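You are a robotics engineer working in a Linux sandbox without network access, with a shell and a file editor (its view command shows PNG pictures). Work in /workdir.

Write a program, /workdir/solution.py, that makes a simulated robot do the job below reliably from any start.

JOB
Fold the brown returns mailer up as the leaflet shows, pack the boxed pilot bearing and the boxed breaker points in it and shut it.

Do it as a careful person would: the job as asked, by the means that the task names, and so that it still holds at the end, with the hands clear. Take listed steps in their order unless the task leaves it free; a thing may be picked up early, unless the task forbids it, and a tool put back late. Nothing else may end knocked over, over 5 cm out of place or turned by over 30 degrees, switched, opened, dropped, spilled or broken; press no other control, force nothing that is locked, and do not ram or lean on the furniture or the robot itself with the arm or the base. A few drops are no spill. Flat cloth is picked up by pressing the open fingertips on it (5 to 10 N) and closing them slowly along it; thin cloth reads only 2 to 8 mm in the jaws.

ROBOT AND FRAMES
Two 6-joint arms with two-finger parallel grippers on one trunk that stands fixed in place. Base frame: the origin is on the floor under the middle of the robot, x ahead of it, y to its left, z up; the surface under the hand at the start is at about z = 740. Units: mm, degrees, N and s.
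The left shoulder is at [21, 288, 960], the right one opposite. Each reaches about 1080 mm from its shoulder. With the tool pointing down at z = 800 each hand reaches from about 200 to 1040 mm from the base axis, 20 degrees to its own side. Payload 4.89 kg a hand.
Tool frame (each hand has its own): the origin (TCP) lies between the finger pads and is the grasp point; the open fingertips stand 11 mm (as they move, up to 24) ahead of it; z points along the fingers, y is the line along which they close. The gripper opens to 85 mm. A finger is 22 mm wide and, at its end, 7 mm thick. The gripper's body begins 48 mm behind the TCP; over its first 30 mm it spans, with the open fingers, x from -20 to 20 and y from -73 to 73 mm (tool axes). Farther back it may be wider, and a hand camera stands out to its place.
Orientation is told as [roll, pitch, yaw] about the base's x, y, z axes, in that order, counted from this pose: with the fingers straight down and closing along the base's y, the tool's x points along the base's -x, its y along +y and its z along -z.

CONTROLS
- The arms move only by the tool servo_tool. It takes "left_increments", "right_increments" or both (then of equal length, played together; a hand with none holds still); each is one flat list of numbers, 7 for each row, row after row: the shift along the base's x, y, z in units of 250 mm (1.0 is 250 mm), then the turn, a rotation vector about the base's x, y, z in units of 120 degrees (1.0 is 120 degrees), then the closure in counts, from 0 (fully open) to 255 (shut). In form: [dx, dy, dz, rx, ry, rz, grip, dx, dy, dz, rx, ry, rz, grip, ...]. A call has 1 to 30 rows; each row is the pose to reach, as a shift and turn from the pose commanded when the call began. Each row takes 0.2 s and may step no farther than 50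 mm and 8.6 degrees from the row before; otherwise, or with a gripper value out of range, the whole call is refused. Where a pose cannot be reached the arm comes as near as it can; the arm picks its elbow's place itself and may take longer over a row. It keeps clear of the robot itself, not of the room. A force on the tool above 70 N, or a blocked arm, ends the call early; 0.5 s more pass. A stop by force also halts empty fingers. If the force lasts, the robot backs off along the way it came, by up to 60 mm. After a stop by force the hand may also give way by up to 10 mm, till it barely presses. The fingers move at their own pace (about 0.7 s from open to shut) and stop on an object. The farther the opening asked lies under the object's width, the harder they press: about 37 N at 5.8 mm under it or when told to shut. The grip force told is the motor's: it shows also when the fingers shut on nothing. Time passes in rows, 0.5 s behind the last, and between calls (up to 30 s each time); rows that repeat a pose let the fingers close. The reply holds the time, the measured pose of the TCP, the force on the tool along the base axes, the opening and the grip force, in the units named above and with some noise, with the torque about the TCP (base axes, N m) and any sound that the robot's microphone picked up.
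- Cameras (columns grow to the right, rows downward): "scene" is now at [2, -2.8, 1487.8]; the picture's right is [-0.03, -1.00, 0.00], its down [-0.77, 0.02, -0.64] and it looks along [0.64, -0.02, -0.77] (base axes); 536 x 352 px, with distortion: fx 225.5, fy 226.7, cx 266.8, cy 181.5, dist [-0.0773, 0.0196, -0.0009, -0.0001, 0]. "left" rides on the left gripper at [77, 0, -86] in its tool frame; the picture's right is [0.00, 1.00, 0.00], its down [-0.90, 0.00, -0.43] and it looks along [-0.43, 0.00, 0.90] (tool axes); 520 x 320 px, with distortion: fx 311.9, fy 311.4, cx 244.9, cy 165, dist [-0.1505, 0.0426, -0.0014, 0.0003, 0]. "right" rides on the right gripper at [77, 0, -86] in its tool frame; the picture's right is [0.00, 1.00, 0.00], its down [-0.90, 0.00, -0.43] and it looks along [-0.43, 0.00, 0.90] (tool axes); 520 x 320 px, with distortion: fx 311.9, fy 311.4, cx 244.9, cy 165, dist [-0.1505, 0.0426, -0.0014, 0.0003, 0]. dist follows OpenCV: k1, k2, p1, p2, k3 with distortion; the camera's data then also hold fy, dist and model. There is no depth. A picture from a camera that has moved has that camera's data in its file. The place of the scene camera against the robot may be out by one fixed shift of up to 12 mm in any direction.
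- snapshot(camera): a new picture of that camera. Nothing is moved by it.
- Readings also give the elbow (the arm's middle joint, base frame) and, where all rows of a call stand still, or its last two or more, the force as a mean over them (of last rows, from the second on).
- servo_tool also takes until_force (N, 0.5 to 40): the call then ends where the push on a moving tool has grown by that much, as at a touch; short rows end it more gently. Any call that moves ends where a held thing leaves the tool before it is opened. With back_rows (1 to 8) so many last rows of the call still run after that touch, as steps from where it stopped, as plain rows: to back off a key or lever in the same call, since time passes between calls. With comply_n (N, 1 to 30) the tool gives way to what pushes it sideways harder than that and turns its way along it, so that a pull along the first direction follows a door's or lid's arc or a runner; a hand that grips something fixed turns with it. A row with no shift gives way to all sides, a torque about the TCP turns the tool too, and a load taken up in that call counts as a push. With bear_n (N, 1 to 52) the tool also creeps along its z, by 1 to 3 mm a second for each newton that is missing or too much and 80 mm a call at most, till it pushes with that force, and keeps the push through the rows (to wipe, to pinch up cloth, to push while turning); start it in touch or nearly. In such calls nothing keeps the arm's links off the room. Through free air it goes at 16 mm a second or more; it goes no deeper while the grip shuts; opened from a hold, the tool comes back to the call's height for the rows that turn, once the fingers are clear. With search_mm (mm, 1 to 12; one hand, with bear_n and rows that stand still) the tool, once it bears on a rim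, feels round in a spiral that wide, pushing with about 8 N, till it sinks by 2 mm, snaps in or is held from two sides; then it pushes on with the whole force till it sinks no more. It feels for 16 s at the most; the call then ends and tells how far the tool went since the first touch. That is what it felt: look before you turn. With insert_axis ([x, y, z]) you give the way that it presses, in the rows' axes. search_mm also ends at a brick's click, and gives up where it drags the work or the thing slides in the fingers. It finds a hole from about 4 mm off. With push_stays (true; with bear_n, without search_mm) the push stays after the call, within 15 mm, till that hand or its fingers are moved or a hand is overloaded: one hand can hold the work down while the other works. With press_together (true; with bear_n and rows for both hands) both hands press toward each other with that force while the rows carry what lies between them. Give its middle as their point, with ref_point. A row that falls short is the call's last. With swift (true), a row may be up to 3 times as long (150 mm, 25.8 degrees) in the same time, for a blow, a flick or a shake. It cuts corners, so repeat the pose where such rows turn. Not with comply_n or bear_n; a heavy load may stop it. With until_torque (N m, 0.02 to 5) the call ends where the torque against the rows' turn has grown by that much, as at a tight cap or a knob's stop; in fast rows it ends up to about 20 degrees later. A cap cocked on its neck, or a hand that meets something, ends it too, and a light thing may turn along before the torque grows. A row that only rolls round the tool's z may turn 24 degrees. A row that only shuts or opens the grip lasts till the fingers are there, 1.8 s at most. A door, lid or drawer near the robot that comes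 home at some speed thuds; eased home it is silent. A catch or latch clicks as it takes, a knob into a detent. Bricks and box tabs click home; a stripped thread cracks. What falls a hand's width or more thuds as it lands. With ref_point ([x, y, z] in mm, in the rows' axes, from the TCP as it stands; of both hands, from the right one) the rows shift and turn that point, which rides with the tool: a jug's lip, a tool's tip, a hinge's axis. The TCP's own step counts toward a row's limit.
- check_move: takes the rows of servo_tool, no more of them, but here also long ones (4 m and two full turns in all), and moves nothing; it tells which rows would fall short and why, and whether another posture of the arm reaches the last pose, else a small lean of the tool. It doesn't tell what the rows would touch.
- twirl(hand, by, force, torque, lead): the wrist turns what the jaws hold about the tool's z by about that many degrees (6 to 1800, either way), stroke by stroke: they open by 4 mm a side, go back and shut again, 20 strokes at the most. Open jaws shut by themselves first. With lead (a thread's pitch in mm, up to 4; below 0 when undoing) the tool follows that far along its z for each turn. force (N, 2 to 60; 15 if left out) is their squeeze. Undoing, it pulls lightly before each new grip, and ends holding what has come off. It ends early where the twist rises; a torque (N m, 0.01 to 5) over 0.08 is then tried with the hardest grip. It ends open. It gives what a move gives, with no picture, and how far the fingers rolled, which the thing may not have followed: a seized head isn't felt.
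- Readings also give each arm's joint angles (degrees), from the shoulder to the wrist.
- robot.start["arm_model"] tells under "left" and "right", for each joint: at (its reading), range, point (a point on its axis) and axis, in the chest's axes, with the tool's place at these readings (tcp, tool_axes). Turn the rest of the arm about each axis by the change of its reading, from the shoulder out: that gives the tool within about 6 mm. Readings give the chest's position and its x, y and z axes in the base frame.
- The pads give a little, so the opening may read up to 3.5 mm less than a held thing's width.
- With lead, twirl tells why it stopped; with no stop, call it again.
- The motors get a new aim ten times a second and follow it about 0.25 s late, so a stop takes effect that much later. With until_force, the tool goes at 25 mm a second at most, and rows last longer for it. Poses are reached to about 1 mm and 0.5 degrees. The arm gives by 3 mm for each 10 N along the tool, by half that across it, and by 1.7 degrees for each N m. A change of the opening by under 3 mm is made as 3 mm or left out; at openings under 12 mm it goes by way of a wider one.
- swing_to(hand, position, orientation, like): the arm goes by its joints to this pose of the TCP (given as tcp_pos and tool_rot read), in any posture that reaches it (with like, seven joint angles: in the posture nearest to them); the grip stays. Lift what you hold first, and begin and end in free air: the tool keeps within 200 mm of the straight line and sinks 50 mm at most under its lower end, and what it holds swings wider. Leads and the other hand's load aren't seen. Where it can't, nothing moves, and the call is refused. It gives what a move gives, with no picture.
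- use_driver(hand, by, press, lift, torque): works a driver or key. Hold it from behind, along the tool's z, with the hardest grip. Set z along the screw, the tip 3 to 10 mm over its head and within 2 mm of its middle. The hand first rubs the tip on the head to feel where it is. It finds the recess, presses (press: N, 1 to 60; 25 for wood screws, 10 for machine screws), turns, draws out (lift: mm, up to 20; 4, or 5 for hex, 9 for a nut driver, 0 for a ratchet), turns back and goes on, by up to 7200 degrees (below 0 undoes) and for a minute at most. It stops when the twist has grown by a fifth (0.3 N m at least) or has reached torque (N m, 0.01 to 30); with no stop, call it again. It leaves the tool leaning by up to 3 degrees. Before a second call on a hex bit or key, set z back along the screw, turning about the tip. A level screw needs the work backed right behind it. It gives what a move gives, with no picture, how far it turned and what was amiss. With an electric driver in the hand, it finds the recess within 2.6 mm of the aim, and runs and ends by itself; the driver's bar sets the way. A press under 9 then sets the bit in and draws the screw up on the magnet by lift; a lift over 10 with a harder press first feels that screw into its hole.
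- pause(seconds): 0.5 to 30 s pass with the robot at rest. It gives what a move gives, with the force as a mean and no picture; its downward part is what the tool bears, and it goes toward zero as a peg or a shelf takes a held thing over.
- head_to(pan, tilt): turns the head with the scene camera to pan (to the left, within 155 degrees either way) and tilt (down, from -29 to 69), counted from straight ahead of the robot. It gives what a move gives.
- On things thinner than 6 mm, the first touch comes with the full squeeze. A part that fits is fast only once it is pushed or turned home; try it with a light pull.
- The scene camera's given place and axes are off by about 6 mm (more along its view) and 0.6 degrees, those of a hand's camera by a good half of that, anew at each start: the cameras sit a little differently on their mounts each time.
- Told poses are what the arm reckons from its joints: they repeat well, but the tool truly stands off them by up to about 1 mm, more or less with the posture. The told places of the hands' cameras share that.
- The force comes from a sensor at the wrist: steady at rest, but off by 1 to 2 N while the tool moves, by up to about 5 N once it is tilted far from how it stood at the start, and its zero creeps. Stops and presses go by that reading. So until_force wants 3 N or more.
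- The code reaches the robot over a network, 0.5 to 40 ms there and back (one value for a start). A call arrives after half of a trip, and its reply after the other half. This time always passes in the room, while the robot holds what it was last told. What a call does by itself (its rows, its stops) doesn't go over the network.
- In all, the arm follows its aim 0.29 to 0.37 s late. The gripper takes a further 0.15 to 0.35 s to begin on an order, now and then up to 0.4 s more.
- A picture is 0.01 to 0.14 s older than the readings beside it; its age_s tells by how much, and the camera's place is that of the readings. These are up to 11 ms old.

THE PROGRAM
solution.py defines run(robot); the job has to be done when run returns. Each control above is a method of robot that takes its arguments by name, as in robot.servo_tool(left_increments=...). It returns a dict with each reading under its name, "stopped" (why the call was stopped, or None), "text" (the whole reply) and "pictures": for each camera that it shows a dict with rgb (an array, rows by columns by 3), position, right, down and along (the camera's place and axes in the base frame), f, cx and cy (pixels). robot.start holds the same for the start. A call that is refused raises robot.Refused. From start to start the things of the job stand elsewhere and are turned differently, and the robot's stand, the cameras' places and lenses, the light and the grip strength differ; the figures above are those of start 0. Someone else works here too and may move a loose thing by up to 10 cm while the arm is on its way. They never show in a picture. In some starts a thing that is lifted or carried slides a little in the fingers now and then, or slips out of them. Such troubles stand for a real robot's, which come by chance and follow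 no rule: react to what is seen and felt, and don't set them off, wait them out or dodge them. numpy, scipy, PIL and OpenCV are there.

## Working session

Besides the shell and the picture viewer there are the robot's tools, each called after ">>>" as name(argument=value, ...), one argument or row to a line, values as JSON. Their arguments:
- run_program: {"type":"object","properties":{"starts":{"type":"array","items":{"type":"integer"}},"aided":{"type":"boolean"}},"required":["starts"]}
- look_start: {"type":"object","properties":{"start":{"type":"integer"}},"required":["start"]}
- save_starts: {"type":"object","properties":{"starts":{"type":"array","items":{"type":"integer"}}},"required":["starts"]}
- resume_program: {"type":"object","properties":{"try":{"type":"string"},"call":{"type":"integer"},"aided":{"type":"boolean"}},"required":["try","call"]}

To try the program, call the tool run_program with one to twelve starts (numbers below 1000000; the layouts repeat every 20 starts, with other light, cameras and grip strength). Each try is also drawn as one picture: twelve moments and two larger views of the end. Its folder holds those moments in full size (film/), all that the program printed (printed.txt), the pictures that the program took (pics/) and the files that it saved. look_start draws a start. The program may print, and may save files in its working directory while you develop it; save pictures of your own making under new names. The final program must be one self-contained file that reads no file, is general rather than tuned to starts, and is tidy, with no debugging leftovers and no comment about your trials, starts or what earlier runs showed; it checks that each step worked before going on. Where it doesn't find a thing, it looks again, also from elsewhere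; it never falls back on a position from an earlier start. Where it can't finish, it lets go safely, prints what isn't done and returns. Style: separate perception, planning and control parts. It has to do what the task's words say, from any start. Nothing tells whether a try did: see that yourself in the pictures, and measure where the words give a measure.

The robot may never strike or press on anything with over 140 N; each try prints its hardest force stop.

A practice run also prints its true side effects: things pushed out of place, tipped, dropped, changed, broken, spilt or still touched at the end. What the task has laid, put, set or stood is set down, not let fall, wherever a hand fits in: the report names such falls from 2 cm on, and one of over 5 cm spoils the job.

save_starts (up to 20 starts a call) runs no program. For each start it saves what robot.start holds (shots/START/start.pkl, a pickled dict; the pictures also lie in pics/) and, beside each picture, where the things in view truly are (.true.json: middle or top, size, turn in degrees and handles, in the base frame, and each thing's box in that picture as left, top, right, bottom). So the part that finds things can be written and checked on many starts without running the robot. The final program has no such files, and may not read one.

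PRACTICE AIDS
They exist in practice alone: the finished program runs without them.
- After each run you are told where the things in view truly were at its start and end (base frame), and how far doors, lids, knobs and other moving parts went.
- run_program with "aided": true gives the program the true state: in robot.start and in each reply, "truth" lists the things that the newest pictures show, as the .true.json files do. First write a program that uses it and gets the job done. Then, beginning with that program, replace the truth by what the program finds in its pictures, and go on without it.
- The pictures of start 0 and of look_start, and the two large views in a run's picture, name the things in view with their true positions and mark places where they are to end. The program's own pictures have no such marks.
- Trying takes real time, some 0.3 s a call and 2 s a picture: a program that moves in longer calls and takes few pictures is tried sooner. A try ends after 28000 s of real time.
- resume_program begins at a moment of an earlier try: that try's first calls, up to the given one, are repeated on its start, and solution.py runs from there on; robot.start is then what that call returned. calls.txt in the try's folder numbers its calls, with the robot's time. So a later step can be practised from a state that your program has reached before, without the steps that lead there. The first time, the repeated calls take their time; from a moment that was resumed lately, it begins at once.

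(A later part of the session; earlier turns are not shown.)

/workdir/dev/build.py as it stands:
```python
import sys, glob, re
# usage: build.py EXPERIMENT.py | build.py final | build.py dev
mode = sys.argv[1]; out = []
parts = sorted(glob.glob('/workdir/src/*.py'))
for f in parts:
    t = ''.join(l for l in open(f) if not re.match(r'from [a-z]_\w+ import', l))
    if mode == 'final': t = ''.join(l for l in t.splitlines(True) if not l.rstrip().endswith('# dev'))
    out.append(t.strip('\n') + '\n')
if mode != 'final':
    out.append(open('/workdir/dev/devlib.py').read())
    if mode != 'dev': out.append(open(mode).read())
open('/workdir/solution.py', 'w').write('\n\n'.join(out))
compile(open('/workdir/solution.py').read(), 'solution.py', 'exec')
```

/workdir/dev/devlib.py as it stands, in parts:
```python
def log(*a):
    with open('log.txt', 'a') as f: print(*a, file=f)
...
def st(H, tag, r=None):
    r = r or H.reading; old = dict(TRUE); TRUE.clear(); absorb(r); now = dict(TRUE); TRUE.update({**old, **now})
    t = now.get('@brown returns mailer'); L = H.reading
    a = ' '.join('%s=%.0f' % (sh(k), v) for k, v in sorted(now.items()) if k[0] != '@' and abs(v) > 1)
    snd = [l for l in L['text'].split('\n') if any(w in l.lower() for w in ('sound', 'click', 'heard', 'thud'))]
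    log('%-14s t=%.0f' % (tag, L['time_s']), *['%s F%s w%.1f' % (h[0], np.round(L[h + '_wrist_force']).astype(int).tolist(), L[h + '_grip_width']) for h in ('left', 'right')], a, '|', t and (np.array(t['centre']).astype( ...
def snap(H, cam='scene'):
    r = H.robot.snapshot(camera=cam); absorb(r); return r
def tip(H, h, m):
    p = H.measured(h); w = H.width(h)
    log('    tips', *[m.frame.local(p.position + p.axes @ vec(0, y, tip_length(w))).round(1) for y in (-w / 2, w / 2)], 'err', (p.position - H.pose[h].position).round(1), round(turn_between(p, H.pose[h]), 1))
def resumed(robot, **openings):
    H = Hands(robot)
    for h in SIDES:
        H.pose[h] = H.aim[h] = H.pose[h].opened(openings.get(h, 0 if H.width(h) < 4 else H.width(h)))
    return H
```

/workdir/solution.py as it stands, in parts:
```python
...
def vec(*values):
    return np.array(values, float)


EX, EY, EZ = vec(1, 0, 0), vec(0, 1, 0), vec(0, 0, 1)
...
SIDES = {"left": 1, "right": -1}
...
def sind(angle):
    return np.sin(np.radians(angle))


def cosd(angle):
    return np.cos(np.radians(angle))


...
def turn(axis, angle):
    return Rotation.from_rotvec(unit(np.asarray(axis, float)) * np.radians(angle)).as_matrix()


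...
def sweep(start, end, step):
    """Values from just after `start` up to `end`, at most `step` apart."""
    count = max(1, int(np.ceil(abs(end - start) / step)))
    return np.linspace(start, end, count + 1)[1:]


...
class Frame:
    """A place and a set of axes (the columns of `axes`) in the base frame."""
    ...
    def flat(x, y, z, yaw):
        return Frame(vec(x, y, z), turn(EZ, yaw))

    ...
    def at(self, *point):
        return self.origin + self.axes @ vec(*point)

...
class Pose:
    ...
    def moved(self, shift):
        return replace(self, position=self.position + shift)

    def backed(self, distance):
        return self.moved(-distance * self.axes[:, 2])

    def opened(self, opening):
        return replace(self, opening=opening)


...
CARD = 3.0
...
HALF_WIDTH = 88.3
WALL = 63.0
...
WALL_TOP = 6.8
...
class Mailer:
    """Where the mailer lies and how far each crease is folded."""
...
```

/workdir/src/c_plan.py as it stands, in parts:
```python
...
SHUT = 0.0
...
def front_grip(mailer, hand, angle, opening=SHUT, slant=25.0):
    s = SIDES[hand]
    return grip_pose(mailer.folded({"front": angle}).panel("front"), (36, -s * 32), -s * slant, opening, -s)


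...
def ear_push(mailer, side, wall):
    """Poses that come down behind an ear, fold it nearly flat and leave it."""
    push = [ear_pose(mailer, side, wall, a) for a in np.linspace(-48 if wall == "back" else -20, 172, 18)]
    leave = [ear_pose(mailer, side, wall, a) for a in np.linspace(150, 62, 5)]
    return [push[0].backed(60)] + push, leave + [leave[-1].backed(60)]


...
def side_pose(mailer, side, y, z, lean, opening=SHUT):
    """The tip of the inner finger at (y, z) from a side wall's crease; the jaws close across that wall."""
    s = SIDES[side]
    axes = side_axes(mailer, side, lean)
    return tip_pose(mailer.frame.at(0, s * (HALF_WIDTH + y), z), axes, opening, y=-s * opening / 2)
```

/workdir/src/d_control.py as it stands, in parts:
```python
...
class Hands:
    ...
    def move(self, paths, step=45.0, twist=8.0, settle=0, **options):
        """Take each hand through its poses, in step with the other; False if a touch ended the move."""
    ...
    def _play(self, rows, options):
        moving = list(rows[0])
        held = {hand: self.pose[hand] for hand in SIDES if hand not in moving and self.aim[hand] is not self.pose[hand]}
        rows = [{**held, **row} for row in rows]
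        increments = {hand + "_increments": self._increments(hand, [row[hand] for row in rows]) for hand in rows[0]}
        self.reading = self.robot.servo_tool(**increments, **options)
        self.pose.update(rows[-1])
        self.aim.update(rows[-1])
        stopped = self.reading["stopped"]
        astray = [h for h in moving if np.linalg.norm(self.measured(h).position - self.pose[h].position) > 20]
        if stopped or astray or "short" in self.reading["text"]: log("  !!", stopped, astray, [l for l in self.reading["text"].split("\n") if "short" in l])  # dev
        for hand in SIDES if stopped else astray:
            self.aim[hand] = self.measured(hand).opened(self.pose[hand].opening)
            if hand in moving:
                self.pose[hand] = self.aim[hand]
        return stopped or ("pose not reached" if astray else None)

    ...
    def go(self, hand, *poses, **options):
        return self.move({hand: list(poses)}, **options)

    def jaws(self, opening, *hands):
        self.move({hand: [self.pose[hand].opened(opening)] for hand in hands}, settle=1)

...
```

>>> resume_program(
  try="032_start0",
  call=57,
  aided=true,
)

```text
start 0: the program ran to its end; ended at 148 s after 15 calls; force stops 0; side effects: return box front is still touched; picture: runs/033_start0/film.png
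truly, at the start (base frame, mm): brown returns mailer middle [596.0, -83.0, 741.0], turned -93.0 degrees; boxed pilot bearing middle [669.0, 228.0, 749.0], turned -128.0 degrees; brown returns mailer inside top [600.0, -83.0, 743.0], turned -93.0 degrees; boxed breaker points middle [590.0, -372.0, 749.0], turned -87.0 degrees; brown returns mailer left inner wall middle [606.0, 106.0, 741.0], turned to -0.0 degrees (shut 90.0, open 0.0); brown returns mailer left wall top middle [604.0, 72.0, 741.0], turned to -0.0 degrees (shut 90.0, open 0.0); brown returns mailer left front ear middle [520.0, 29.0, 741.0], turned to -0.0 degrees (shut 90.0, open 0.0); brown returns mailer left outer wall middle [602.0, 37.0, 741.0], turned to -0.0 degrees (shut 90.0, open 0.0); brown returns mailer right inner wall middle [586.0, -271.0, 741.0], turned to -0.0 degrees (shut 90.0, open 0.0); brown returns mailer right wall top middle [587.0, -237.0, 741.0], turned to -0.0 degrees (shut 90.0, open 0.0); brown returns mailer left back ear middle [683.0, 20.0, 741.0], turned to 0.0 degrees (shut 90.0, open 0.0); brown returns mailer right outer wall middle [589.0, -202.0, 741.0], turned to -0.0 degrees (shut 90.0, open 0.0); brown returns mailer front wall middle [513.0, -78.0, 741.0], turned to 0.0 degrees (shut 90.0, open 0.0); brown returns mailer right back ear middle [671.0, -194.0, 741.0], turned to 0.0 degrees (shut 90.0, open 0.0); brown returns mailer right front ear middle [508.0, -186.0, 741.0], turned to -0.0 degrees (shut 90.0, open 0.0); brown returns mailer left lid wing middle [765.0, 9.0, 741.0], turned to 0.0 degrees (shut 90.0, open 0.0)
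truly, at the end (base frame, mm): brown returns mailer middle [521.0, -50.0, 742.0], turned -90.0 degrees; boxed pilot bearing middle [669.0, 228.0, 749.0], turned -128.0 degrees; brown returns mailer inside top [525.0, -50.0, 743.0], turned -90.0 degrees; brown returns mailer left wall top middle [521.0, 35.0, 805.0], turned to 77.0 degrees (shut 90.0, open 0.0); brown returns mailer front wall middle [469.0, -50.0, 773.0], turned to 89.4 degrees (shut 90.0, open 0.0); brown returns mailer left lid wing middle [580.0, 50.0, 854.0], turned to 0.0 degrees (shut 90.0, open 0.0); brown returns mailer right front ear middle [469.0, -158.0, 772.0], turned to 0.2 degrees (shut 90.0, open 0.0); brown returns mailer left inner wall middle [521.0, 31.0, 775.0], turned to 102.1 degrees (shut 90.0, open 0.0); brown returns mailer left outer wall middle [521.0, 38.0, 773.0], turned to 89.7 degrees (shut 90.0, open 0.0); brown returns mailer left front ear middle [492.0, 35.0, 772.0], turned to 89.5 degrees (shut 90.0, open 0.0); brown returns mailer left back ear middle [552.0, 35.0, 773.0], turned to 89.4 degrees (shut 90.0, open 0.0); brown returns mailer lid middle [580.0, -50.0, 854.0], turned to 0.1 degrees (shut 90.0, open 0.0); brown returns mailer right outer wall middle [521.0, -170.0, 742.0], turned to 0.6 degrees (shut 90.0, open 0.0); brown returns mailer back wall middle [575.0, -50.0, 773.0], turned to 86.0 degrees (shut 90.0, open 0.0); brown returns mailer tuck flap middle [585.0, -50.0, 932.0], turned to 0.0 degrees (shut 90.0, open 0.0); brown returns mailer right back ear middle [585.0, -155.0, 771.0], turned to -28.0 degrees (shut 90.0, open 0.0)
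truly, parts that move: brown returns mailer left inner wall turns from 90 (shut) to 0 (open) degrees: -0 at the start, -0 to 109.2 on the way, 102.1 at the end; brown returns mailer left wall top turns from 90 (shut) to 0 (open) degrees: -0 at the start, -0 to 98.2 on the way, 77 at the end; brown returns mailer left front ear turns from 90 (shut) to 0 (open) degrees: -0 at the start, -0 to 172 on the way, 89.5 at the end; brown returns mailer left outer wall turns from 90 (shut) to 0 (open) degrees: -0 at the start, -0 to 90.4 on the way, 89.7 at the end; brown returns mailer right inner wall turns from 90 (shut) to 0 (open) degrees: -0 at the start, -0 to -0 on the way, 0 at the end; brown returns mailer right wall top turns from 90 (shut) to 0 (open) degrees: -0 at the start, -0 to 3.3 on the way, 1.2 at the end; brown returns mailer left back ear turns from 90 (shut) to 0 (open) degrees: 0 at the start, -9.9 to 163.2 on the way, 89.4 at the end; brown returns mailer right outer wall turns from 90 (shut) to 0 (open) degrees: -0 at the start, -0 to 2.9 on the way, 0.6 at the end
```

```bash
cd /workdir; cat runs/033*/log.txt | cut -c1-260
```

```text
z24            t=125 l F[0, 0, 2] w28.1 r F[-1, -4, 14] w3.2 back=86 front=90 Lbe=89 Lfe=89 Linner=56 Louter=89 Ltop=98 Rbe=-28 | ([519, -50, 741], 0.0, 0) 
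z18            t=127 l F[0, 0, 2] w28.1 r F[0, -1, 13] w3.2 back=86 front=90 Lbe=89 Lfe=89 Linner=59 Louter=89 Ltop=98 Rbe=-28 | ([519, -50, 741], 0.0, 0) 
z13            t=128 l F[0, 0, 2] w28.1 r F[-1, -2, 14] w3.2 back=86 front=90 Lbe=89 Lfe=89 Linner=62 Louter=89 Ltop=98 Rbe=-28 | ([519, -50, 741], 0.0, 0) 
w22            t=130 l F[0, -2, 3] w22.9 r F[0, -1, 12] w3.2 back=86 front=90 Lbe=89 Lfe=89 Linner=79 Louter=89 Ltop=87 Rbe=-28 | ([520, -50, 741], 0.0, 0) 
     5.2
  !! stopped in row 4 (left hand): the held thing left the tool; the commanded pose is now the measured one [] []
w18            t=133 l F[0, 0, 0] w18.4 r F[-2, 0, 8] w2.9 back=86 front=90 Lbe=89 Lfe=90 Linner=106 Louter=90 Ltop=70 Rbe=-28 | ([521, -50, 742], 0.0, 0) 
     0.1
w14            t=134 l F[0, 0, 0] w14.4 r F[0, 0, 6] w2.9 back=86 front=90 Lbe=89 Lfe=90 Linner=106 Louter=90 Ltop=70 Rbe=-28 | ([521, -50, 742], 0.0, 0) 
     0.1
w11            t=136 l F[0, 0, 0] w10.8 r F[0, 0, 6] w2.9 back=86 front=90 Lbe=90 Lfe=90 Linner=109 Louter=90 Ltop=70 Rbe=-28 | ([521, -50, 741], 0.0, 0) 
     3.9
w8             t=138 l F[1, 0, 0] w9.2 r F[0, -1, 6] w2.9 back=86 front=90 Lbe=90 Lfe=90 Linner=109 Louter=90 Ltop=71 Rbe=-28 | ([521, -50, 741], 0.0, 0) 
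     13.0
w3             t=144 l F[1, 0, 0] w9.2 r F[0, -1, 6] w3.2 back=86 front=90 Lbe=90 Lfe=90 Linner=109 Louter=90 Ltop=71 Rbe=-28 | ([521, -50, 741], 0.0, 0) 
     11.9
open           t=146 l F[1, 0, 0] w30.4 r F[0, -2, 7] w2.9 back=86 front=90 Lbe=89 Lfe=90 Linner=103 Louter=90 Ltop=76 Rbe=-28 | ([521, -50, 742], 0.0, 0) 
up             t=148 l F[0, 0, 0] w30.4 r F[0, 1, 5] w3.2 back=86 front=89 Lbe=89 Lfe=90 Linner=102 Louter=90 Ltop=77 | ([521, -50, 741], 0.0, 0) 
```

```bash
cd /workdir; cut -c1-100 runs/033*/calls.txt | tail -16; ls runs/033*/pics; python3 - <<'E'
s=open('/workdir/src/d_control.py').read()
s=s.replace('''        for hand in SIDES if stopped else astray:''','''        heard(self.reading)  # dev
        for hand in SIDES if stopped else astray:''')
open('/workdir/src/d_control.py','w').write(s)
s=open('/workdir/dev/devlib.py').read()
s+='''def heard(r):
    x = {k: v for k, v in r.items() if k not in KNOWN and not k.startswith(('left_', 'right_'))}
    snd = [l for l in r['text'].split('\\n') if any(w in l.lower() for w in ('sound', 'click', 'heard', 'thud', 'microph'))]
    if x or snd: log('  ** t=%.1f' % r['time_s'], snd, str(x)[:200])
KNOWN = ('time_s', 'stopped', 'text', 'pictures', 'truth', 'chest position', 'chest axes', 'head pan, tilt')
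'''
open('/workdir/dev/devlib.py','w').write(s)
E
cat > dev/e5.py <<'E'
def run(robot):
    H = resumed(robot, left=28); m = Mailer(Frame.flat(520, -51, 740, 0), {'front': 90, 'back': 88})
    S = lambda *a: side_pose(m, 'left', *a)
    H.move({'right': [front_grip(m, 'right', 90)], 'left': [S(2.5 - 28, 32, 0, 28)]})
    H.go('left', S(2.5 - 28, 13, 0, 28), step=6, settle=1); st(H, 'z13')
    H.go('left', S(2.5 - 18, 13, 0, 18), settle=3); st(H, 'w18')
    H.go('left', S(-15, 13, 0, 24), S(-15, 90, 0, 24)); H.go('left', S(-3.4, 80, 0, 0), settle=3); st(H, 'above')
    for z in (68, 66, 64, 62, 60, 58, 55, 52):
        H.go('left', S(-3.4, z, 0, 0), step=3, settle=2); st(H, 'z%d' % z); tip(H, 'left', m)
    H.go('left', S(-3.4, 90, 0, 0), settle=3); st(H, 'up')
    H.go('left', S(-30, 130, 0, 80), settle=3); snap(H, 'left')
E
python3 dev/build.py dev/e5.py
```

```text
57 123.1 s servo_tool
58 124.0 s servo_tool
59 125.3 s servo_tool
60 126.7 s servo_tool
61 128.0 s servo_tool
62 129.5 s servo_tool
63 131.8 s servo_tool
64 132.7 s servo_tool
65 134.2 s servo_tool
66 135.7 s servo_tool
67 137.6 s servo_tool
68 143.9 s servo_tool
69 146.0 s servo_tool
70 146.1 s snapshot
71 147.8 s servo_tool
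72 147.8 s snapshot
095_left.json
095_left.png
097_left.json
097_left.png
```

>>> resume_program(
  try="032_start0",
  call=57,
  aided=true,
)

```text
start 0: the program ran to its end; ended at 146 s after 17 calls; force stops 0; side effects: return box front is still touched; picture: runs/034_start0/film.png
truly, at the start (base frame, mm): brown returns mailer middle [596.0, -83.0, 741.0], turned -93.0 degrees; boxed pilot bearing middle [669.0, 228.0, 749.0], turned -128.0 degrees; brown returns mailer inside top [600.0, -83.0, 743.0], turned -93.0 degrees; boxed breaker points middle [590.0, -372.0, 749.0], turned -87.0 degrees; brown returns mailer left inner wall middle [606.0, 106.0, 741.0], turned to -0.0 degrees (shut 90.0, open 0.0); brown returns mailer left wall top middle [604.0, 72.0, 741.0], turned to -0.0 degrees (shut 90.0, open 0.0); brown returns mailer left front ear middle [520.0, 29.0, 741.0], turned to -0.0 degrees (shut 90.0, open 0.0); brown returns mailer left outer wall middle [602.0, 37.0, 741.0], turned to -0.0 degrees (shut 90.0, open 0.0); brown returns mailer right inner wall middle [586.0, -271.0, 741.0], turned to -0.0 degrees (shut 90.0, open 0.0); brown returns mailer right wall top middle [587.0, -237.0, 741.0], turned to -0.0 degrees (shut 90.0, open 0.0); brown returns mailer left back ear middle [683.0, 20.0, 741.0], turned to 0.0 degrees (shut 90.0, open 0.0); brown returns mailer right outer wall middle [589.0, -202.0, 741.0], turned to -0.0 degrees (shut 90.0, open 0.0); brown returns mailer front wall middle [513.0, -78.0, 741.0], turned to 0.0 degrees (shut 90.0, open 0.0); brown returns mailer right back ear middle [671.0, -194.0, 741.0], turned to 0.0 degrees (shut 90.0, open 0.0); brown returns mailer right front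 ear middle [508.0, -186.0, 741.0], turned to -0.0 degrees (shut 90.0, open 0.0); brown returns mailer left lid wing middle [765.0, 9.0, 741.0], turned to 0.0 degrees (shut 90.0, open 0.0)
truly, at the end (base frame, mm): brown returns mailer middle [521.0, -50.0, 742.0], turned -90.0 degrees; boxed pilot bearing middle [669.0, 228.0, 749.0], turned -128.0 degrees; brown returns mailer inside top [525.0, -50.0, 743.0], turned -90.0 degrees; brown returns mailer front wall middle [470.0, -50.0, 773.0], turned to 89.6 degrees (shut 90.0, open 0.0); brown returns mailer left lid wing middle [580.0, 50.0, 854.0], turned to 0.0 degrees (shut 90.0, open 0.0); brown returns mailer right front ear middle [470.0, -157.0, 772.0], turned to 0.2 degrees (shut 90.0, open 0.0); brown returns mailer left inner wall middle [522.0, 63.0, 808.0], turned to 44.8 degrees (shut 90.0, open 0.0); brown returns mailer left wall top middle [522.0, 87.0, 785.0], turned to 55.9 degrees (shut 90.0, open 0.0); brown returns mailer right outer wall middle [521.0, -170.0, 742.0], turned to 0.4 degrees (shut 90.0, open 0.0); brown returns mailer left front ear middle [492.0, 36.0, 772.0], turned to 87.9 degrees (shut 90.0, open 0.0); brown returns mailer left back ear middle [553.0, 38.0, 773.0], turned to 83.0 degrees (shut 90.0, open 0.0); brown returns mailer back wall middle [575.0, -50.0, 773.0], turned to 86.4 degrees (shut 90.0, open 0.0); brown returns mailer lid middle [580.0, -50.0, 854.0], turned to 0.0 degrees (shut 90.0, open 0.0); brown returns mailer left outer wall middle [522.0, 63.0, 762.0], turned to 39.2 degrees (shut 90.0, open 0.0); brown returns mailer tuck flap middle [585.0, -50.0, 932.0], turned to 0.0 degrees (shut 90.0, open 0.0); brown returns mailer right back ear middle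 [585.0, -155.0, 771.0], turned to -28.0 degrees (shut 90.0, open 0.0)
truly, parts that move: brown returns mailer left inner wall turns from 90 (shut) to 0 (open) degrees: -0 at the start, -0 to 89 on the way, 44.8 at the end; brown returns mailer left wall top turns from 90 (shut) to 0 (open) degrees: -0 at the start, -0 to 98.2 on the way, 55.9 at the end; brown returns mailer left front ear turns from 90 (shut) to 0 (open) degrees: -0 at the start, -0 to 89.4 on the way, 87.9 at the end; brown returns mailer left outer wall turns from 90 (shut) to 0 (open) degrees: -0 at the start, -0 to 89.4 on the way, 39.2 at the end; brown returns mailer right inner wall turns from 90 (shut) to 0 (open) degrees: -0 at the start, -0 to 0.1 on the way, 0.1 at the end; brown returns mailer right wall top turns from 90 (shut) to 0 (open) degrees: -0 at the start, -0 to 1.2 on the way, 1.2 at the end; brown returns mailer left back ear turns from 90 (shut) to 0 (open) degrees: 0 at the start, 0 to 83 on the way, 83 at the end; brown returns mailer right outer wall turns from 90 (shut) to 0 (open) degrees: -0 at the start, -0 to 0.6 on the way, 0.4 at the end
```

```bash
cd /workdir; cat runs/034*/log.txt | cut -c1-260
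```

```text
  ** t=124.0 [] {"left joints allow a turn about the tool's z of": [200.0, -140.0], "right joints allow a turn about the tool's z of": [250.0, -90.0]}
  ** t=125.7 [] {"left joints allow a turn about the tool's z of": [200.0, -140.0]}
z13            t=126 l F[0, -1, 2] w28.1 r F[-2, -3, 15] w3.2 back=86 front=90 Lfe=89 Linner=62 Louter=89 Ltop=98 Rbe=-28 Rtop=1 | ([520, -50, 741], 0.0, 0) 
  ** t=127.9 [] {"left joints allow a turn about the tool's z of": [200.0, -140.0]}
w18            t=128 l F[-3, -2, 4] w19.6 r F[0, 0, 13] w3.2 back=86 front=90 Lfe=89 Linner=89 Louter=89 Ltop=80 Rbe=-28 Rtop=1 | ([520, -49, 741], 0.0, 0) 
  ** t=129.2 [] {"left joints allow a turn about the tool's z of": [200.0, -140.0]}
  ** t=130.7 [] {"left joints allow a turn about the tool's z of": [200.0, -140.0]}
above          t=131 l F[0, 3, 3] w8.8 r F[-1, -1, 14] w3.2 back=86 front=90 Lfe=88 Linner=40 Louter=42 Ltop=63 Rbe=-28 Rtop=1 | ([520, -49, 741], 0.0, 0) 
  ** t=132.6 [] {"left joints allow a turn about the tool's z of": [200.0, -140.0]}
z68            t=133 l F[0, 4, 4] w9.2 r F[0, 0, 14] w3.2 back=86 front=90 Lfe=88 Linner=39 Louter=35 Ltop=78 Rbe=-28 Rtop=1 | ([520, -49, 741], 0.0, 0) 
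    tips [ 0.1 82.7 69.1] [ 0.1 91.9 69.3] err [0.1 1.9 1.5] 1.1
  ** t=133.9 [] {"left joints allow a turn about the tool's z of": [200.0, -140.0]}
z66            t=134 l F[0, 4, 4] w9.2 r F[0, 0, 13] w3.2 back=86 front=90 Lfe=88 Linner=39 Louter=34 Ltop=80 Rbe=-28 Rtop=1 | ([520, -49, 741], 0.0, 0) 
    tips [ 0.4 82.6 67.1] [ 0.4 91.8 67.3] err [0.4 1.9 1.5] 1.0
  ** t=135.2 [] {"left joints allow a turn about the tool's z of": [200.0, -140.0]}
z64            t=135 l F[0, 5, 4] w9.2 r F[-1, -1, 14] w3.2 back=86 front=90 Lfe=88 Linner=39 Louter=32 Ltop=82 Rbe=-28 Rtop=1 | ([520, -49, 741], 0.0, 0) 
    tips [ 0.3 83.3 65.5] [ 0.3 92.5 65.7] err [0.3 2.5 1.9] 1.1
  ** t=136.5 [] {"left joints allow a turn about the tool's z of": [200.0, -140.0]}
z62            t=136 l F[-1, 3, 5] w8.5 r F[0, 1, 13] w3.2 back=86 front=90 Lfe=88 Linner=40 Louter=32 Ltop=84 Rbe=-28 Rtop=1 | ([520, -49, 741], 0.0, 0) 
    tips [ 0.2 82.9 63.7] [ 0.2 91.4 63.8] err [0.2 1.9 2. ] 0.9
  ** t=137.8 [] {"left joints allow a turn about the tool's z of": [200.0, -140.0]}
z60            t=138 l F[-2, 4, 8] w7.9 r F[-1, 0, 14] w3.2 back=86 front=90 Lfe=88 Linner=40 Louter=31 Ltop=84 Rbe=-28 Rtop=1 | ([520, -49, 741], 0.0, 0) 
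    tips [ 0.3 83.1 63.6] [ 0.3 91.  63.7] err [0.3 1.8 3.9] 0.9
  ** t=139.1 [] {"left joints allow a turn about the tool's z of": [200.0, -140.0]}
z58            t=139 l F[-3, 4, 12] w7.9 r F[0, -2, 14] w3.2 back=86 front=90 Lfe=88 Linner=40 Louter=32 Ltop=84 Rbe=-28 Rtop=1 | ([520, -49, 741], 0.0, 0) 
    tips [ 0.3 83.  63.4] [ 0.3 90.9 63.5] err [0.3 1.7 5.7] 0.9
  ** t=140.4 [] {"left joints allow a turn about the tool's z of": [200.0, -140.0]}
z55            t=140 l F[-4, 5, 20] w8.5 r F[0, -1, 13] w3.2 back=87 front=90 Lfe=88 Linner=41 Louter=32 Ltop=83 Rbe=-28 Rtop=1 | ([520, -49, 741], 0.0, 0) 
    tips [ 0.4 82.4 63.2] [ 0.4 90.9 63.3] err [0.4 1.4 8.5] 0.9
  ** t=141.8 [] {"left joints allow a turn about the tool's z of": [200.0, -140.0]}
z52            t=142 l F[-6, 3, 27] w4.9 r F[-1, -2, 13] w3.2 back=87 front=90 Lfe=88 Linner=50 Louter=33 Ltop=75 Rbe=-28 Rtop=1 | ([520, -49, 741], 0.0, 0) 
    tips [ 0.4 82.2 64.1] [ 0.4 87.1 64.1] err [ 0.4 -0.4 12.3] 0.3
  !! stopped in row 4 (left hand): the held thing left the tool; the commanded pose is now the measured one [] []
  ** t=143.3 [] {"left joints allow a turn about the tool's z of": [200.0, -140.0], 'stopped in row 4 (left hand)': 'the held thing left the tool; the commanded pose is now the measured one'}
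  ** t=144.2 [] {"left joints allow a turn about the tool's z of": [200.0, -140.0], "right joints allow a turn about the tool's z of": [250.0, -90.0]}
up             t=144 l F[0, 0, 0] w0.0 r F[-2, -1, 9] w2.9 back=86 front=90 Lfe=88 Linner=45 Louter=39 Ltop=56 Rbe=-28 Rtop=1 | ([521, -49, 742], 0.0, 0) 
  ** t=145.7 [] {"left joints allow a turn about the tool's z of": [200.0, -150.0]}
```

```bash
cd /workdir; python3 - <<'E'
s=open('/workdir/dev/devlib.py').read()
s=s.replace("not k.startswith(('left_', 'right_'))","not k.startswith(('left', 'right', 'stopped'))")
open('/workdir/dev/devlib.py','w').write(s)
s=open('/workdir/dev/e5.py').read()
s=s.replace("H.go('left', S(2.5 - 18, 13, 0, 18), settle=3); st(H, 'w18')","H.go('left', *[S(2.5 - w, 13, 0, w) for w in (24, 20, 16, 12)], S(-7.5, 13, 0, 10).opened(0), settle=4); st(H, 'shut'); log(H.reading['text'])")
open('/workdir/dev/e5.py','w').write(s)
E
python3 dev/build.py dev/e5.py
```

```text
(no output)
```

>>> resume_program(
  try="032_start0",
  call=57,
  aided=true,
)

```text
start 0: the program ran to its end; ended at 146 s after 16 calls; force stops 0; side effects: return box front is still touched; picture: runs/035_start0/film.png
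truly, at the start (base frame, mm): brown returns mailer middle [596.0, -83.0, 741.0], turned -93.0 degrees; boxed pilot bearing middle [669.0, 228.0, 749.0], turned -128.0 degrees; brown returns mailer inside top [600.0, -83.0, 743.0], turned -93.0 degrees; boxed breaker points middle [590.0, -372.0, 749.0], turned -87.0 degrees; brown returns mailer left inner wall middle [606.0, 106.0, 741.0], turned to -0.0 degrees (shut 90.0, open 0.0); brown returns mailer left wall top middle [604.0, 72.0, 741.0], turned to -0.0 degrees (shut 90.0, open 0.0); brown returns mailer left front ear middle [520.0, 29.0, 741.0], turned to -0.0 degrees (shut 90.0, open 0.0); brown returns mailer left outer wall middle [602.0, 37.0, 741.0], turned to -0.0 degrees (shut 90.0, open 0.0); brown returns mailer right inner wall middle [586.0, -271.0, 741.0], turned to -0.0 degrees (shut 90.0, open 0.0); brown returns mailer right wall top middle [587.0, -237.0, 741.0], turned to -0.0 degrees (shut 90.0, open 0.0); brown returns mailer left back ear middle [683.0, 20.0, 741.0], turned to 0.0 degrees (shut 90.0, open 0.0); brown returns mailer right outer wall middle [589.0, -202.0, 741.0], turned to -0.0 degrees (shut 90.0, open 0.0); brown returns mailer front wall middle [513.0, -78.0, 741.0], turned to 0.0 degrees (shut 90.0, open 0.0); brown returns mailer right back ear middle [671.0, -194.0, 741.0], turned to 0.0 degrees (shut 90.0, open 0.0); brown returns mailer right front ear middle [508.0, -186.0, 741.0], turned to -0.0 degrees (shut 90.0, open 0.0); brown returns mailer left lid wing middle [765.0, 9.0, 741.0], turned to 0.0 degrees (shut 90.0, open 0.0)
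truly, at the end (base frame, mm): brown returns mailer middle [520.0, -50.0, 741.0], turned -90.0 degrees; boxed pilot bearing middle [669.0, 228.0, 749.0], turned -128.0 degrees; brown returns mailer inside top [524.0, -50.0, 743.0], turned -90.0 degrees; brown returns mailer front wall middle [469.0, -50.0, 773.0], turned to 90.0 degrees (shut 90.0, open 0.0); brown returns mailer left lid wing middle [575.0, 50.0, 854.0], turned to 0.0 degrees (shut 90.0, open 0.0); brown returns mailer right front ear middle [469.0, -157.0, 772.0], turned to 0.2 degrees (shut 90.0, open 0.0); brown returns mailer left wall top middle [520.0, 36.0, 804.0], turned to 94.2 degrees (shut 90.0, open 0.0); brown returns mailer right outer wall middle [520.0, -170.0, 742.0], turned to 0.6 degrees (shut 90.0, open 0.0); brown returns mailer left outer wall middle [520.0, 39.0, 773.0], turned to 89.6 degrees (shut 90.0, open 0.0); brown returns mailer left inner wall middle [520.0, 32.0, 773.0], turned to 85.2 degrees (shut 90.0, open 0.0); brown returns mailer lid middle [574.0, -50.0, 854.0], turned to 0.1 degrees (shut 90.0, open 0.0); brown returns mailer left back ear middle [550.0, 35.0, 772.0], turned to 89.4 degrees (shut 90.0, open 0.0); brown returns mailer back wall middle [572.0, -50.0, 773.0], turned to 88.6 degrees (shut 90.0, open 0.0); brown returns mailer left front ear middle [492.0, 35.0, 772.0], turned to 89.4 degrees (shut 90.0, open 0.0); brown returns mailer tuck flap middle [576.0, -50.0, 932.0], turned to 0.0 degrees (shut 90.0, open 0.0); brown returns mailer right lid wing middle [574.0, -150.0, 854.0], turned to 0.0 degrees (shut 90.0, open 0.0)
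truly, parts that move: brown returns mailer left inner wall turns from 90 (shut) to 0 (open) degrees: -0 at the start, -0 to 109.1 on the way, 85.2 at the end; brown returns mailer left wall top turns from 90 (shut) to 0 (open) degrees: -0 at the start, -0 to 98.2 on the way, 94.2 at the end; brown returns mailer left front ear turns from 90 (shut) to 0 (open) degrees: -0 at the start, -0 to 90 on the way, 89.4 at the end; brown returns mailer left outer wall turns from 90 (shut) to 0 (open) degrees: -0 at the start, -0 to 90.4 on the way, 89.6 at the end; brown returns mailer right inner wall turns from 90 (shut) to 0 (open) degrees: -0 at the start, -0 to 0.1 on the way, 0.1 at the end; brown returns mailer right wall top turns from 90 (shut) to 0 (open) degrees: -0 at the start, -0 to 1.2 on the way, 1.2 at the end; brown returns mailer left back ear turns from 90 (shut) to 0 (open) degrees: 0 at the start, 0 to 89.4 on the way, 89.4 at the end; brown returns mailer right outer wall turns from 90 (shut) to 0 (open) degrees: -0 at the start, -0 to 0.6 on the way, 0.6 at the end
```

```bash
cd /workdir; cat runs/035*/log.txt | cut -c1-260
```

```text
z13            t=126 l F[0, -1, 2] w28.1 r F[-2, -3, 15] w3.2 back=86 front=90 Lfe=89 Linner=62 Louter=89 Ltop=98 Rbe=-28 Rtop=1 | ([520, -50, 741], 0.0, 0) 
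shut           t=129 l F[0, 1, 3] w9.2 r F[-1, -3, 14] w3.2 back=86 front=90 Lfe=90 Linner=109 Louter=90 Ltop=71 Rbe=-28 Rtop=1 | ([520, -50, 741], 0.0, 0) 
time_s: 128.6
left_tcp_pos: [519.8, 35.3, 778.7]
left_tool_rot: [0.2, 0.0, 0.0]
left_wrist_force: [0.3, 0.8, 2.6]
left_mean force: [0.1, 0.24, 2.74]
left_torque: [-0.05, -0.05, -0.04]
left_grip_width: 9.2
left_grip_force: 21.1
left_joint angles: [27.1, 32.7, 0.0, 106.6, 139.1, 90.2, 27.1]
left_elbow: [261.0, 308.8, 1317.9]
right_tcp_pos: [468.2, -93.0, 801.6]
right_tool_rot: [0.1, -25.0, 89.9]
right_wrist_force: [-1.2, -3.4, 14.2]
right_mean force: [-0.98, -2.43, 14.23]
right_torque: [0.6, -0.06, 0.04]
right_grip_width: 3.2
right_grip_force: 31.6
right_joint angles: [12.1, 21.8, 0.0, 129.3, 156.6, 65.6, -76.6]
right_elbow: [213.1, -379.9, 1355.0]
left joints allow a turn about the tool's z of: [200.0, -140.0]
chest position: [-0.3, 0.1, 960.0]
chest axes: [[1.0, 0.0, 0.0003], [0.0, 1.0, 0.0], [-0.0003, 0.0, 1.0]]
head pan, tilt: [-1.8, 50.4]
above          t=132 l F[0, 0, 0] w0.0 r F[-1, -3, 14] w3.2 back=86 front=90 Lfe=90 Linner=100 Louter=90 Ltop=79 Rbe=-28 Rtop=1 | ([520, -50, 741], 0.0, 0) 
z68            t=134 l F[0, 0, 0] w0.0 r F[-1, -3, 15] w3.2 back=86 front=90 Lfe=90 Linner=100 Louter=90 Ltop=80 Rbe=-28 Rtop=1 | ([520, -50, 741], 0.0, 0) 
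    tips [-0.1 86.2 68.3] [-0.1 86.2 68.3] err [-0.1  1.2  0.3] 0.2
z66            t=135 l F[0, 0, 0] w0.0 r F[-1, -1, 15] w3.2 back=86 front=90 Lfe=90 Linner=99 Louter=90 Ltop=80 Rbe=-28 Rtop=1 | ([520, -50, 741], 0.0, 0) 
    tips [-0.1 86.  66.6] [-0.1 86.  66.6] err [-0.1  1.   0.6] 0.2
  ** t=136.3 ['heard: click'] {'heard': 'click'}
z64            t=136 l F[-1, 1, 4] w0.0 r F[0, -1, 13] w2.9 back=88 front=90 Lfe=90 Linner=98 Louter=90 Ltop=81 Rbe=-28 Rtop=1 | ([520, -50, 741], 0.0, 0) ['heard: click']
    tips [-0.1 85.9 66.3] [-0.1 85.9 66.3] err [-0.1  0.9  2.3] 0.2
z62            t=138 l F[-1, 0, 8] w0.0 r F[0, -2, 14] w2.9 back=88 front=90 Lfe=90 Linner=95 Louter=90 Ltop=84 Rbe=-28 Rtop=1 | ([520, -50, 741], 0.0, 0) 
    tips [ 0.  85.5 65.8] [ 0.  85.5 65.8] err [0.  0.6 3.8] 0.1
z60            t=139 l F[-3, 0, 12] w0.0 r F[0, 0, 13] w2.9 back=88 front=90 Lfe=90 Linner=90 Louter=90 Ltop=89 Rbe=-28 Rtop=1 | ([520, -50, 741], 0.0, 0) 
    tips [ 0.  85.1 65.4] [ 0.  85.1 65.4] err [0.  0.2 5.4] 0.1
z58            t=140 l F[-3, 0, 16] w0.0 r F[1, 0, 12] w2.9 back=89 front=90 Lfe=90 Linner=88 Louter=90 Ltop=91 Rbe=-28 Rtop=1 | ([520, -50, 741], 0.0, 0) 
    tips [ 0.1 85.3 65.2] [ 0.1 85.3 65.2] err [0.1 0.4 7.2] 0.1
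z55            t=142 l F[-4, 1, 21] w0.0 r F[0, -3, 14] w3.2 back=89 front=90 Lfe=90 Linner=85 Louter=90 Ltop=94 Rbe=-28 Rtop=1 | ([520, -50, 741], 0.0, 0) 
    tips [ 0.1 85.1 64.9] [ 0.1 85.1 64.9] err [0.1 0.2 9.9] 0.1
z52            t=143 l F[-6, 2, 29] w0.0 r F[0, -2, 12] w2.9 back=89 front=90 Lfe=90 Linner=85 Louter=90 Ltop=94 Rbe=-28 Rtop=1 | ([520, -50, 741], 0.0, 0) 
    tips [ 0.3 84.8 64.7] [ 0.3 84.8 64.7] err [ 0.2 -0.1 12.7] 0.2
up             t=144 l F[0, 0, 0] w0.0 r F[-1, -2, 16] w2.9 back=89 front=90 Lfe=89 Linner=85 Louter=90 Ltop=94 Rbe=-28 Rtop=1 | ([520, -50, 741], 0.0, 0) 
```

```bash
cd /workdir
python3 - <<'E'
s=open('/workdir/src/c_plan.py').read()
s+='''

def tipped(mailer, side, angle):
    """The mailer rolled about the far edge of its floor, so that `side` comes off the table."""
    frame, s = mailer.frame, SIDES[side]
    edge, roll = frame.at(0, -s * HALF_WIDTH, 0), turn(frame.axes[:, 0], s * angle)
    return Mailer(Frame(edge + roll @ (frame.origin - edge), roll @ frame.axes), mailer.angles)


@dataclass(frozen=True)
class SideRoll:
    """Raising a side flap, rolling it over the ears and squeezing it into a double wall."""

    beside: list
    under: list
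    start: list
    over: list
    astride: list
    squeeze: list
    leave: list


def side_roll(mailer, side):
    def pose(y, z, lean=0.0, opening=SHUT):
        return side_pose(mailer, side, y, z, lean, opening)

    def raising(angle):
        lean = np.interp(angle, (20, 90), (50, 25))
        return pose(112 * cosd(angle) + 8 * sind(angle), 1.5 + 112 * sind(angle) - 8 * cosd(angle), lean)

    def bending(angle):
        lean = np.interp(angle, (0, 75), (25, 0))
        return pose(-3 - 38 * sind(angle) + 8 * cosd(angle), 64.5 + 38 * cosd(angle) + 8 * sind(angle), lean)

    astride = [(-36, 76, 10, 66), (-36, 70, 20, 60), (-36, 66, 20, 50), (-36, 50, 12, 44), (-34, 32, 0, 38)]
    astride += [(-25.5, 32, 0, 28), (-25.5, 13, 0, 28)]
    return SideRoll(
        beside=[pose(170, 80, 50), pose(150, 9, 50)],
        under=[pose(112, 9, 50)],
        start=[raising(25)],
        over=[raising(a) for a in sweep(25, 90, 7)] + [bending(a) for a in sweep(0, 75, 10)],
        astride=[pose(-36, 80, 0, w) for w in (*sweep(0, 66, 8), 66, 66)] + [pose(*values) for values in astride],
        squeeze=[pose(2.0 - w, 13, 0, w) for w in (24, 20, 16, 12)] + [pose(-8.4, 13, 0, 10).opened(SHUT)],
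        leave=[pose(-15.4, 13, 0, 24)] * 3 + [pose(-15.4, 84, 0, 24)],
    )


def rim_pose(mailer, side, along=0.0):
    """The shut fingertips on top of a double wall."""
    return side_pose(mailer, side, -WALL_TOP / 2, WALL + CARD, 0).moved(along * mailer.frame.axes[:, 0])
'''
open('/workdir/src/c_plan.py','w').write(s)
E
cat > dev/e6.py <<'E'
def run(robot):
    H = resumed(robot); m = Mailer(Frame.flat(520, -50, 740, 0), {'front': 90, 'back': 88})
    g = front_grip(m, 'left', 90, 30)
    H.move({'right': [front_grip(m, 'right', 90)], 'left': [g.backed(60).moved(30 * EZ), g.backed(45)]})
    H.go('left', g, step=20); H.jaws(SHUT, 'left'); st(H, 'both')
    H.jaws(24, 'right'); H.go('right', H.pose['right'].backed(70)); st(H, 'handed')
    for wall in ('front', 'back'):
        push, leave = ear_push(m, 'right', wall)
        H.go('right', push[0].moved(vec(0, -40, 40)), push[0]); H.go('right', *push[1:], step=15); st(H, wall + ' pushed')
        H.go('right', *leave, step=25); st(H, wall + ' left')
    R = side_roll(m, 'right')
    H.move({'left': [front_grip(tipped(m, 'right', 7), 'left', 90)], 'right': R.beside}, step=30); st(H, 'raised')
    H.go('right', *R.under, step=15); st(H, 'under')
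    H.move({'left': [front_grip(m, 'left', 90)], 'right': R.start}, step=10); st(H, 'down')
    H.go('right', *R.over); st(H, 'over')
    H.go('right', *R.astride, step=6, twist=5); st(H, 'astride')
    H.go('right', *R.squeeze, settle=4); st(H, 'squeezed')
    rim = rim_pose(m, 'right')
    H.go('right', *R.leave, rim.moved(14 * EZ), settle=2); st(H, 'above')
    H.go('right', rim.moved(-7 * EZ), step=4, settle=2); st(H, 'pressed')
    H.go('right', rim.moved(60 * EZ)); st(H, 'done'); snap(H)
E
python3 dev/build.py dev/e6.py; tail -2 runs/035*/calls.txt
```

```text
72 145.8 s servo_tool
73 145.9 s snapshot
```

>>> resume_program(
  try="035_start0",
  call=71,
  aided=true,
)

```text
start 0: the program ran to its end; ended at 204 s after 21 calls; force stops 0; side effects: return box front is still touched; picture: runs/036_start0/film.png
truly, at the start (base frame, mm): brown returns mailer middle [596.0, -83.0, 741.0], turned -93.0 degrees; boxed pilot bearing middle [669.0, 228.0, 749.0], turned -128.0 degrees; brown returns mailer inside top [600.0, -83.0, 743.0], turned -93.0 degrees; boxed breaker points middle [590.0, -372.0, 749.0], turned -87.0 degrees; brown returns mailer left inner wall middle [606.0, 106.0, 741.0], turned to -0.0 degrees (shut 90.0, open 0.0); brown returns mailer left wall top middle [604.0, 72.0, 741.0], turned to -0.0 degrees (shut 90.0, open 0.0); brown returns mailer left front ear middle [520.0, 29.0, 741.0], turned to -0.0 degrees (shut 90.0, open 0.0); brown returns mailer left outer wall middle [602.0, 37.0, 741.0], turned to -0.0 degrees (shut 90.0, open 0.0); brown returns mailer right inner wall middle [586.0, -271.0, 741.0], turned to -0.0 degrees (shut 90.0, open 0.0); brown returns mailer right wall top middle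 [587.0, -237.0, 741.0], turned to -0.0 degrees (shut 90.0, open 0.0); brown returns mailer left back ear middle [683.0, 20.0, 741.0], turned to 0.0 degrees (shut 90.0, open 0.0); brown returns mailer right outer wall middle [589.0, -202.0, 741.0], turned to -0.0 degrees (shut 90.0, open 0.0); brown returns mailer front wall middle [513.0, -78.0, 741.0], turned to 0.0 degrees (shut 90.0, open 0.0); brown returns mailer right back ear middle [671.0, -194.0, 741.0], turned to 0.0 degrees (shut 90.0, open 0.0); brown returns mailer right front ear middle [508.0, -186.0, 741.0], turned to -0.0 degrees (shut 90.0, open 0.0); brown returns mailer left lid wing middle [765.0, 9.0, 741.0], turned to 0.0 degrees (shut 90.0, open 0.0)
truly, at the end (base frame, mm): brown returns mailer middle [521.0, -50.0, 742.0], turned -90.0 degrees; boxed pilot bearing middle [669.0, 228.0, 749.0], turned -128.0 degrees; brown returns mailer inside top [525.0, -50.0, 743.0], turned -90.0 degrees; boxed breaker points middle [590.0, -372.0, 749.0], turned -87.0 degrees; brown returns mailer front wall middle [469.0, -50.0, 773.0], turned to 89.7 degrees (shut 90.0, open 0.0); brown returns mailer left front ear middle [492.0, 36.0, 772.0], turned to 89.4 degrees (shut 90.0, open 0.0); brown returns mailer right lid wing middle [573.0, -149.0, 854.0], turned to 6.5 degrees (shut 90.0, open 0.0); brown returns mailer left wall top middle [521.0, 36.0, 804.0], turned to 93.9 degrees (shut 90.0, open 0.0); brown returns mailer left inner wall middle [521.0, 32.0, 773.0], turned to 85.4 degrees (shut 90.0, open 0.0); brown returns mailer left outer wall middle [521.0, 39.0, 773.0], turned to 89.6 degrees (shut 90.0, open 0.0); brown returns mailer right wall top middle [521.0, -135.0, 805.0], turned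 to 80.6 degrees (shut 90.0, open 0.0); brown returns mailer left back ear middle [550.0, 36.0, 772.0], turned to 89.4 degrees (shut 90.0, open 0.0); brown returns mailer lid middle [575.0, -50.0, 854.0], turned to -1.5 degrees (shut 90.0, open 0.0); brown returns mailer tuck flap middle [578.0, -50.0, 932.0], turned to 0.0 degrees (shut 90.0, open 0.0); brown returns mailer back wall middle [573.0, -50.0, 773.0], turned to 89.2 degrees (shut 90.0, open 0.0); brown returns mailer right inner wall middle [521.0, -131.0, 775.0], turned to 98.7 degrees (shut 90.0, open 0.0)
truly, parts that move: brown returns mailer left inner wall turns from 90 (shut) to 0 (open) degrees: -0 at the start, -0 to 109.1 on the way, 85.4 at the end; brown returns mailer left wall top turns from 90 (shut) to 0 (open) degrees: -0 at the start, -0 to 98.2 on the way, 93.9 at the end; brown returns mailer left front ear turns from 90 (shut) to 0 (open) degrees: -0 at the start, -0 to 90 on the way, 89.4 at the end; brown returns mailer left outer wall turns from 90 (shut) to 0 (open) degrees: -0 at the start, -0 to 90.4 on the way, 89.6 at the end; brown returns mailer right inner wall turns from 90 (shut) to 0 (open) degrees: -0 at the start, -0 to 108.8 on the way, 98.7 at the end; brown returns mailer right wall top turns from 90 (shut) to 0 (open) degrees: -0 at the start, -0 to 98 on the way, 80.6 at the end; brown returns mailer left back ear turns from 90 (shut) to 0 (open) degrees: 0 at the start, 0 to 89.4 on the way, 89.4 at the end; brown returns mailer right outer wall turns from 90 (shut) to 0 (open) degrees: -0 at the start, -0 to 90.4 on the way, 89.6 at the end
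```

```bash
cd /workdir; cat runs/036*/log.txt | cut -c1-260
```

```text
both           t=151 l F[1, 1, 0] w2.9 r F[-2, -2, 19] w2.9 back=89 front=90 Lfe=90 Linner=85 Louter=90 Ltop=94 Rbe=-28 Rtop=1 | ([520, -50, 742], 0.0, 0) 
handed         t=154 l F[0, 1, 0] w2.9 r F[0, -1, 0] w23.9 back=89 front=90 Lfe=89 Linner=85 Louter=90 Ltop=94 Rbe=-28 Rtop=1 | ([521, -50, 742], 0.0, 0) 
  !! None [] ["right hand out of reach, approached as far as the arm can: row 15 (row 15: the arm would meet the robot's body; short by 6.0 mm and 0.0 degrees)"]
front pushed   t=162 l F[-2, 9, 2] w3.2 r F[3, -11, -2] w0.0 back=88 front=90 Lfe=89 Linner=85 Louter=90 Ltop=94 lid=-4 Rbe=-28 Rfe=172 Rtop=1 Rwing=28 | ([521, -45, 742], 2.0, 1) 
front left     t=165 l F[-1, 0, 2] w2.9 r F[0, -1, 0] w0.0 back=88 front=90 Lfe=89 Linner=85 Louter=90 Ltop=94 lid=-1 Rbe=-28 Rfe=88 Rtop=1 Rwing=9 | ([520, -49, 742], 0.0, 0) 
back pushed    t=172 l F[3, 6, 1] w3.6 r F[-2, -8, 2] w0.0 back=88 front=89 Lfe=89 Linner=85 Louter=90 Ltop=94 lid=-1 Rbe=144 Rfe=88 Rtop=1 Rwing=11 | ([524, -44, 742], 3.0, 0) 
back left      t=174 l F[1, 0, 2] w2.9 r F[0, -1, 0] w0.0 back=88 front=90 Lfe=89 Linner=85 Louter=90 Ltop=94 lid=-1 Rbe=73 Rfe=88 Rtop=1 Rwing=10 | ([520, -49, 742], 0.0, 0) 
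raised         t=176 l F[-1, 0, 2] w2.9 r F[0, -2, 0] w0.0 back=88 front=90 Lfe=89 Linner=85 Louter=90 Ltop=94 lid=-1 Rbe=73 Rfe=88 Rtop=1 | ([520, -48, 752], 0.0, 7) 
under          t=177 l F[0, 0, 1] w2.9 r F[0, -1, 0] w0.0 back=88 front=90 Lfe=89 Linner=85 Louter=90 Ltop=94 lid=-1 Rbe=73 Rfe=88 Rtop=1 | ([520, -48, 752], 0.0, 7) 
down           t=179 l F[0, 2, 2] w2.9 r F[0, -1, -1] w0.0 back=88 front=90 Lfe=89 Linner=85 Louter=90 Ltop=94 lid=-1 Rbe=73 Rfe=88 Rinner=10 Router=18 Rtop=11 Rwing=10 | ([521, -49, 742], 0.0, 0) 
over           t=183 l F[0, 1, 2] w2.9 r F[-1, -2, 2] w0.0 back=88 front=90 Lfe=89 Linner=85 Louter=90 Ltop=94 Rbe=90 Rfe=90 Rinner=13 Router=90 Rtop=54 Rwing=8 | ([521, -49, 742], 0.0, 0) 
astride        t=189 l F[0, -2, 0] w2.9 r F[0, 5, 7] w28.4 back=89 front=90 Lfe=89 Linner=85 Louter=90 Ltop=94 lid=-2 Rbe=89 Rfe=89 Rinner=63 Router=89 Rtop=98 Rwing=7 | ([521, -50, 741], 0.0, 0) 
squeezed       t=196 l F[0, -5, 0] w3.2 r F[-1, 7, 9] w9.2 back=88 front=89 Lfe=89 Linner=85 Louter=90 Ltop=94 lid=-2 Rbe=90 Rfe=90 Rinner=109 Router=90 Rtop=71 Rwing=5 | ([521, -51, 741], 0.0, 0) 
above          t=200 l F[-1, 1, 0] w2.9 r F[0, 0, 0] w0.0 back=88 front=90 Lfe=89 Linner=85 Louter=90 Ltop=94 lid=-2 Rbe=90 Rfe=90 Rinner=104 Router=90 Rtop=75 Rwing=6 | ([521, -50, 742], 0.0, 0) 
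  ** t=202.4 ['heard: click'] {'heard': 'click'}
pressed        t=202 l F[1, 0, 0] w2.9 r F[-5, -1, 18] w0.0 back=89 front=90 Lfe=89 Linner=85 Louter=90 Ltop=94 lid=-2 Rbe=90 Rfe=90 Rinner=99 Router=90 Rtop=81 Rwing=6 | ([521, -50, 742], 0.0, 0) ['heard: click']
done           t=204 l F[0, 0, 1] w2.9 r F[-1, 0, 0] w0.0 back=89 front=90 Lfe=89 Linner=85 Louter=90 Ltop=94 lid=-2 Rfe=90 Rinner=99 Router=90 Rtop=81 Rwing=6 | ([521, -50, 742], 0.0, 0) 
```

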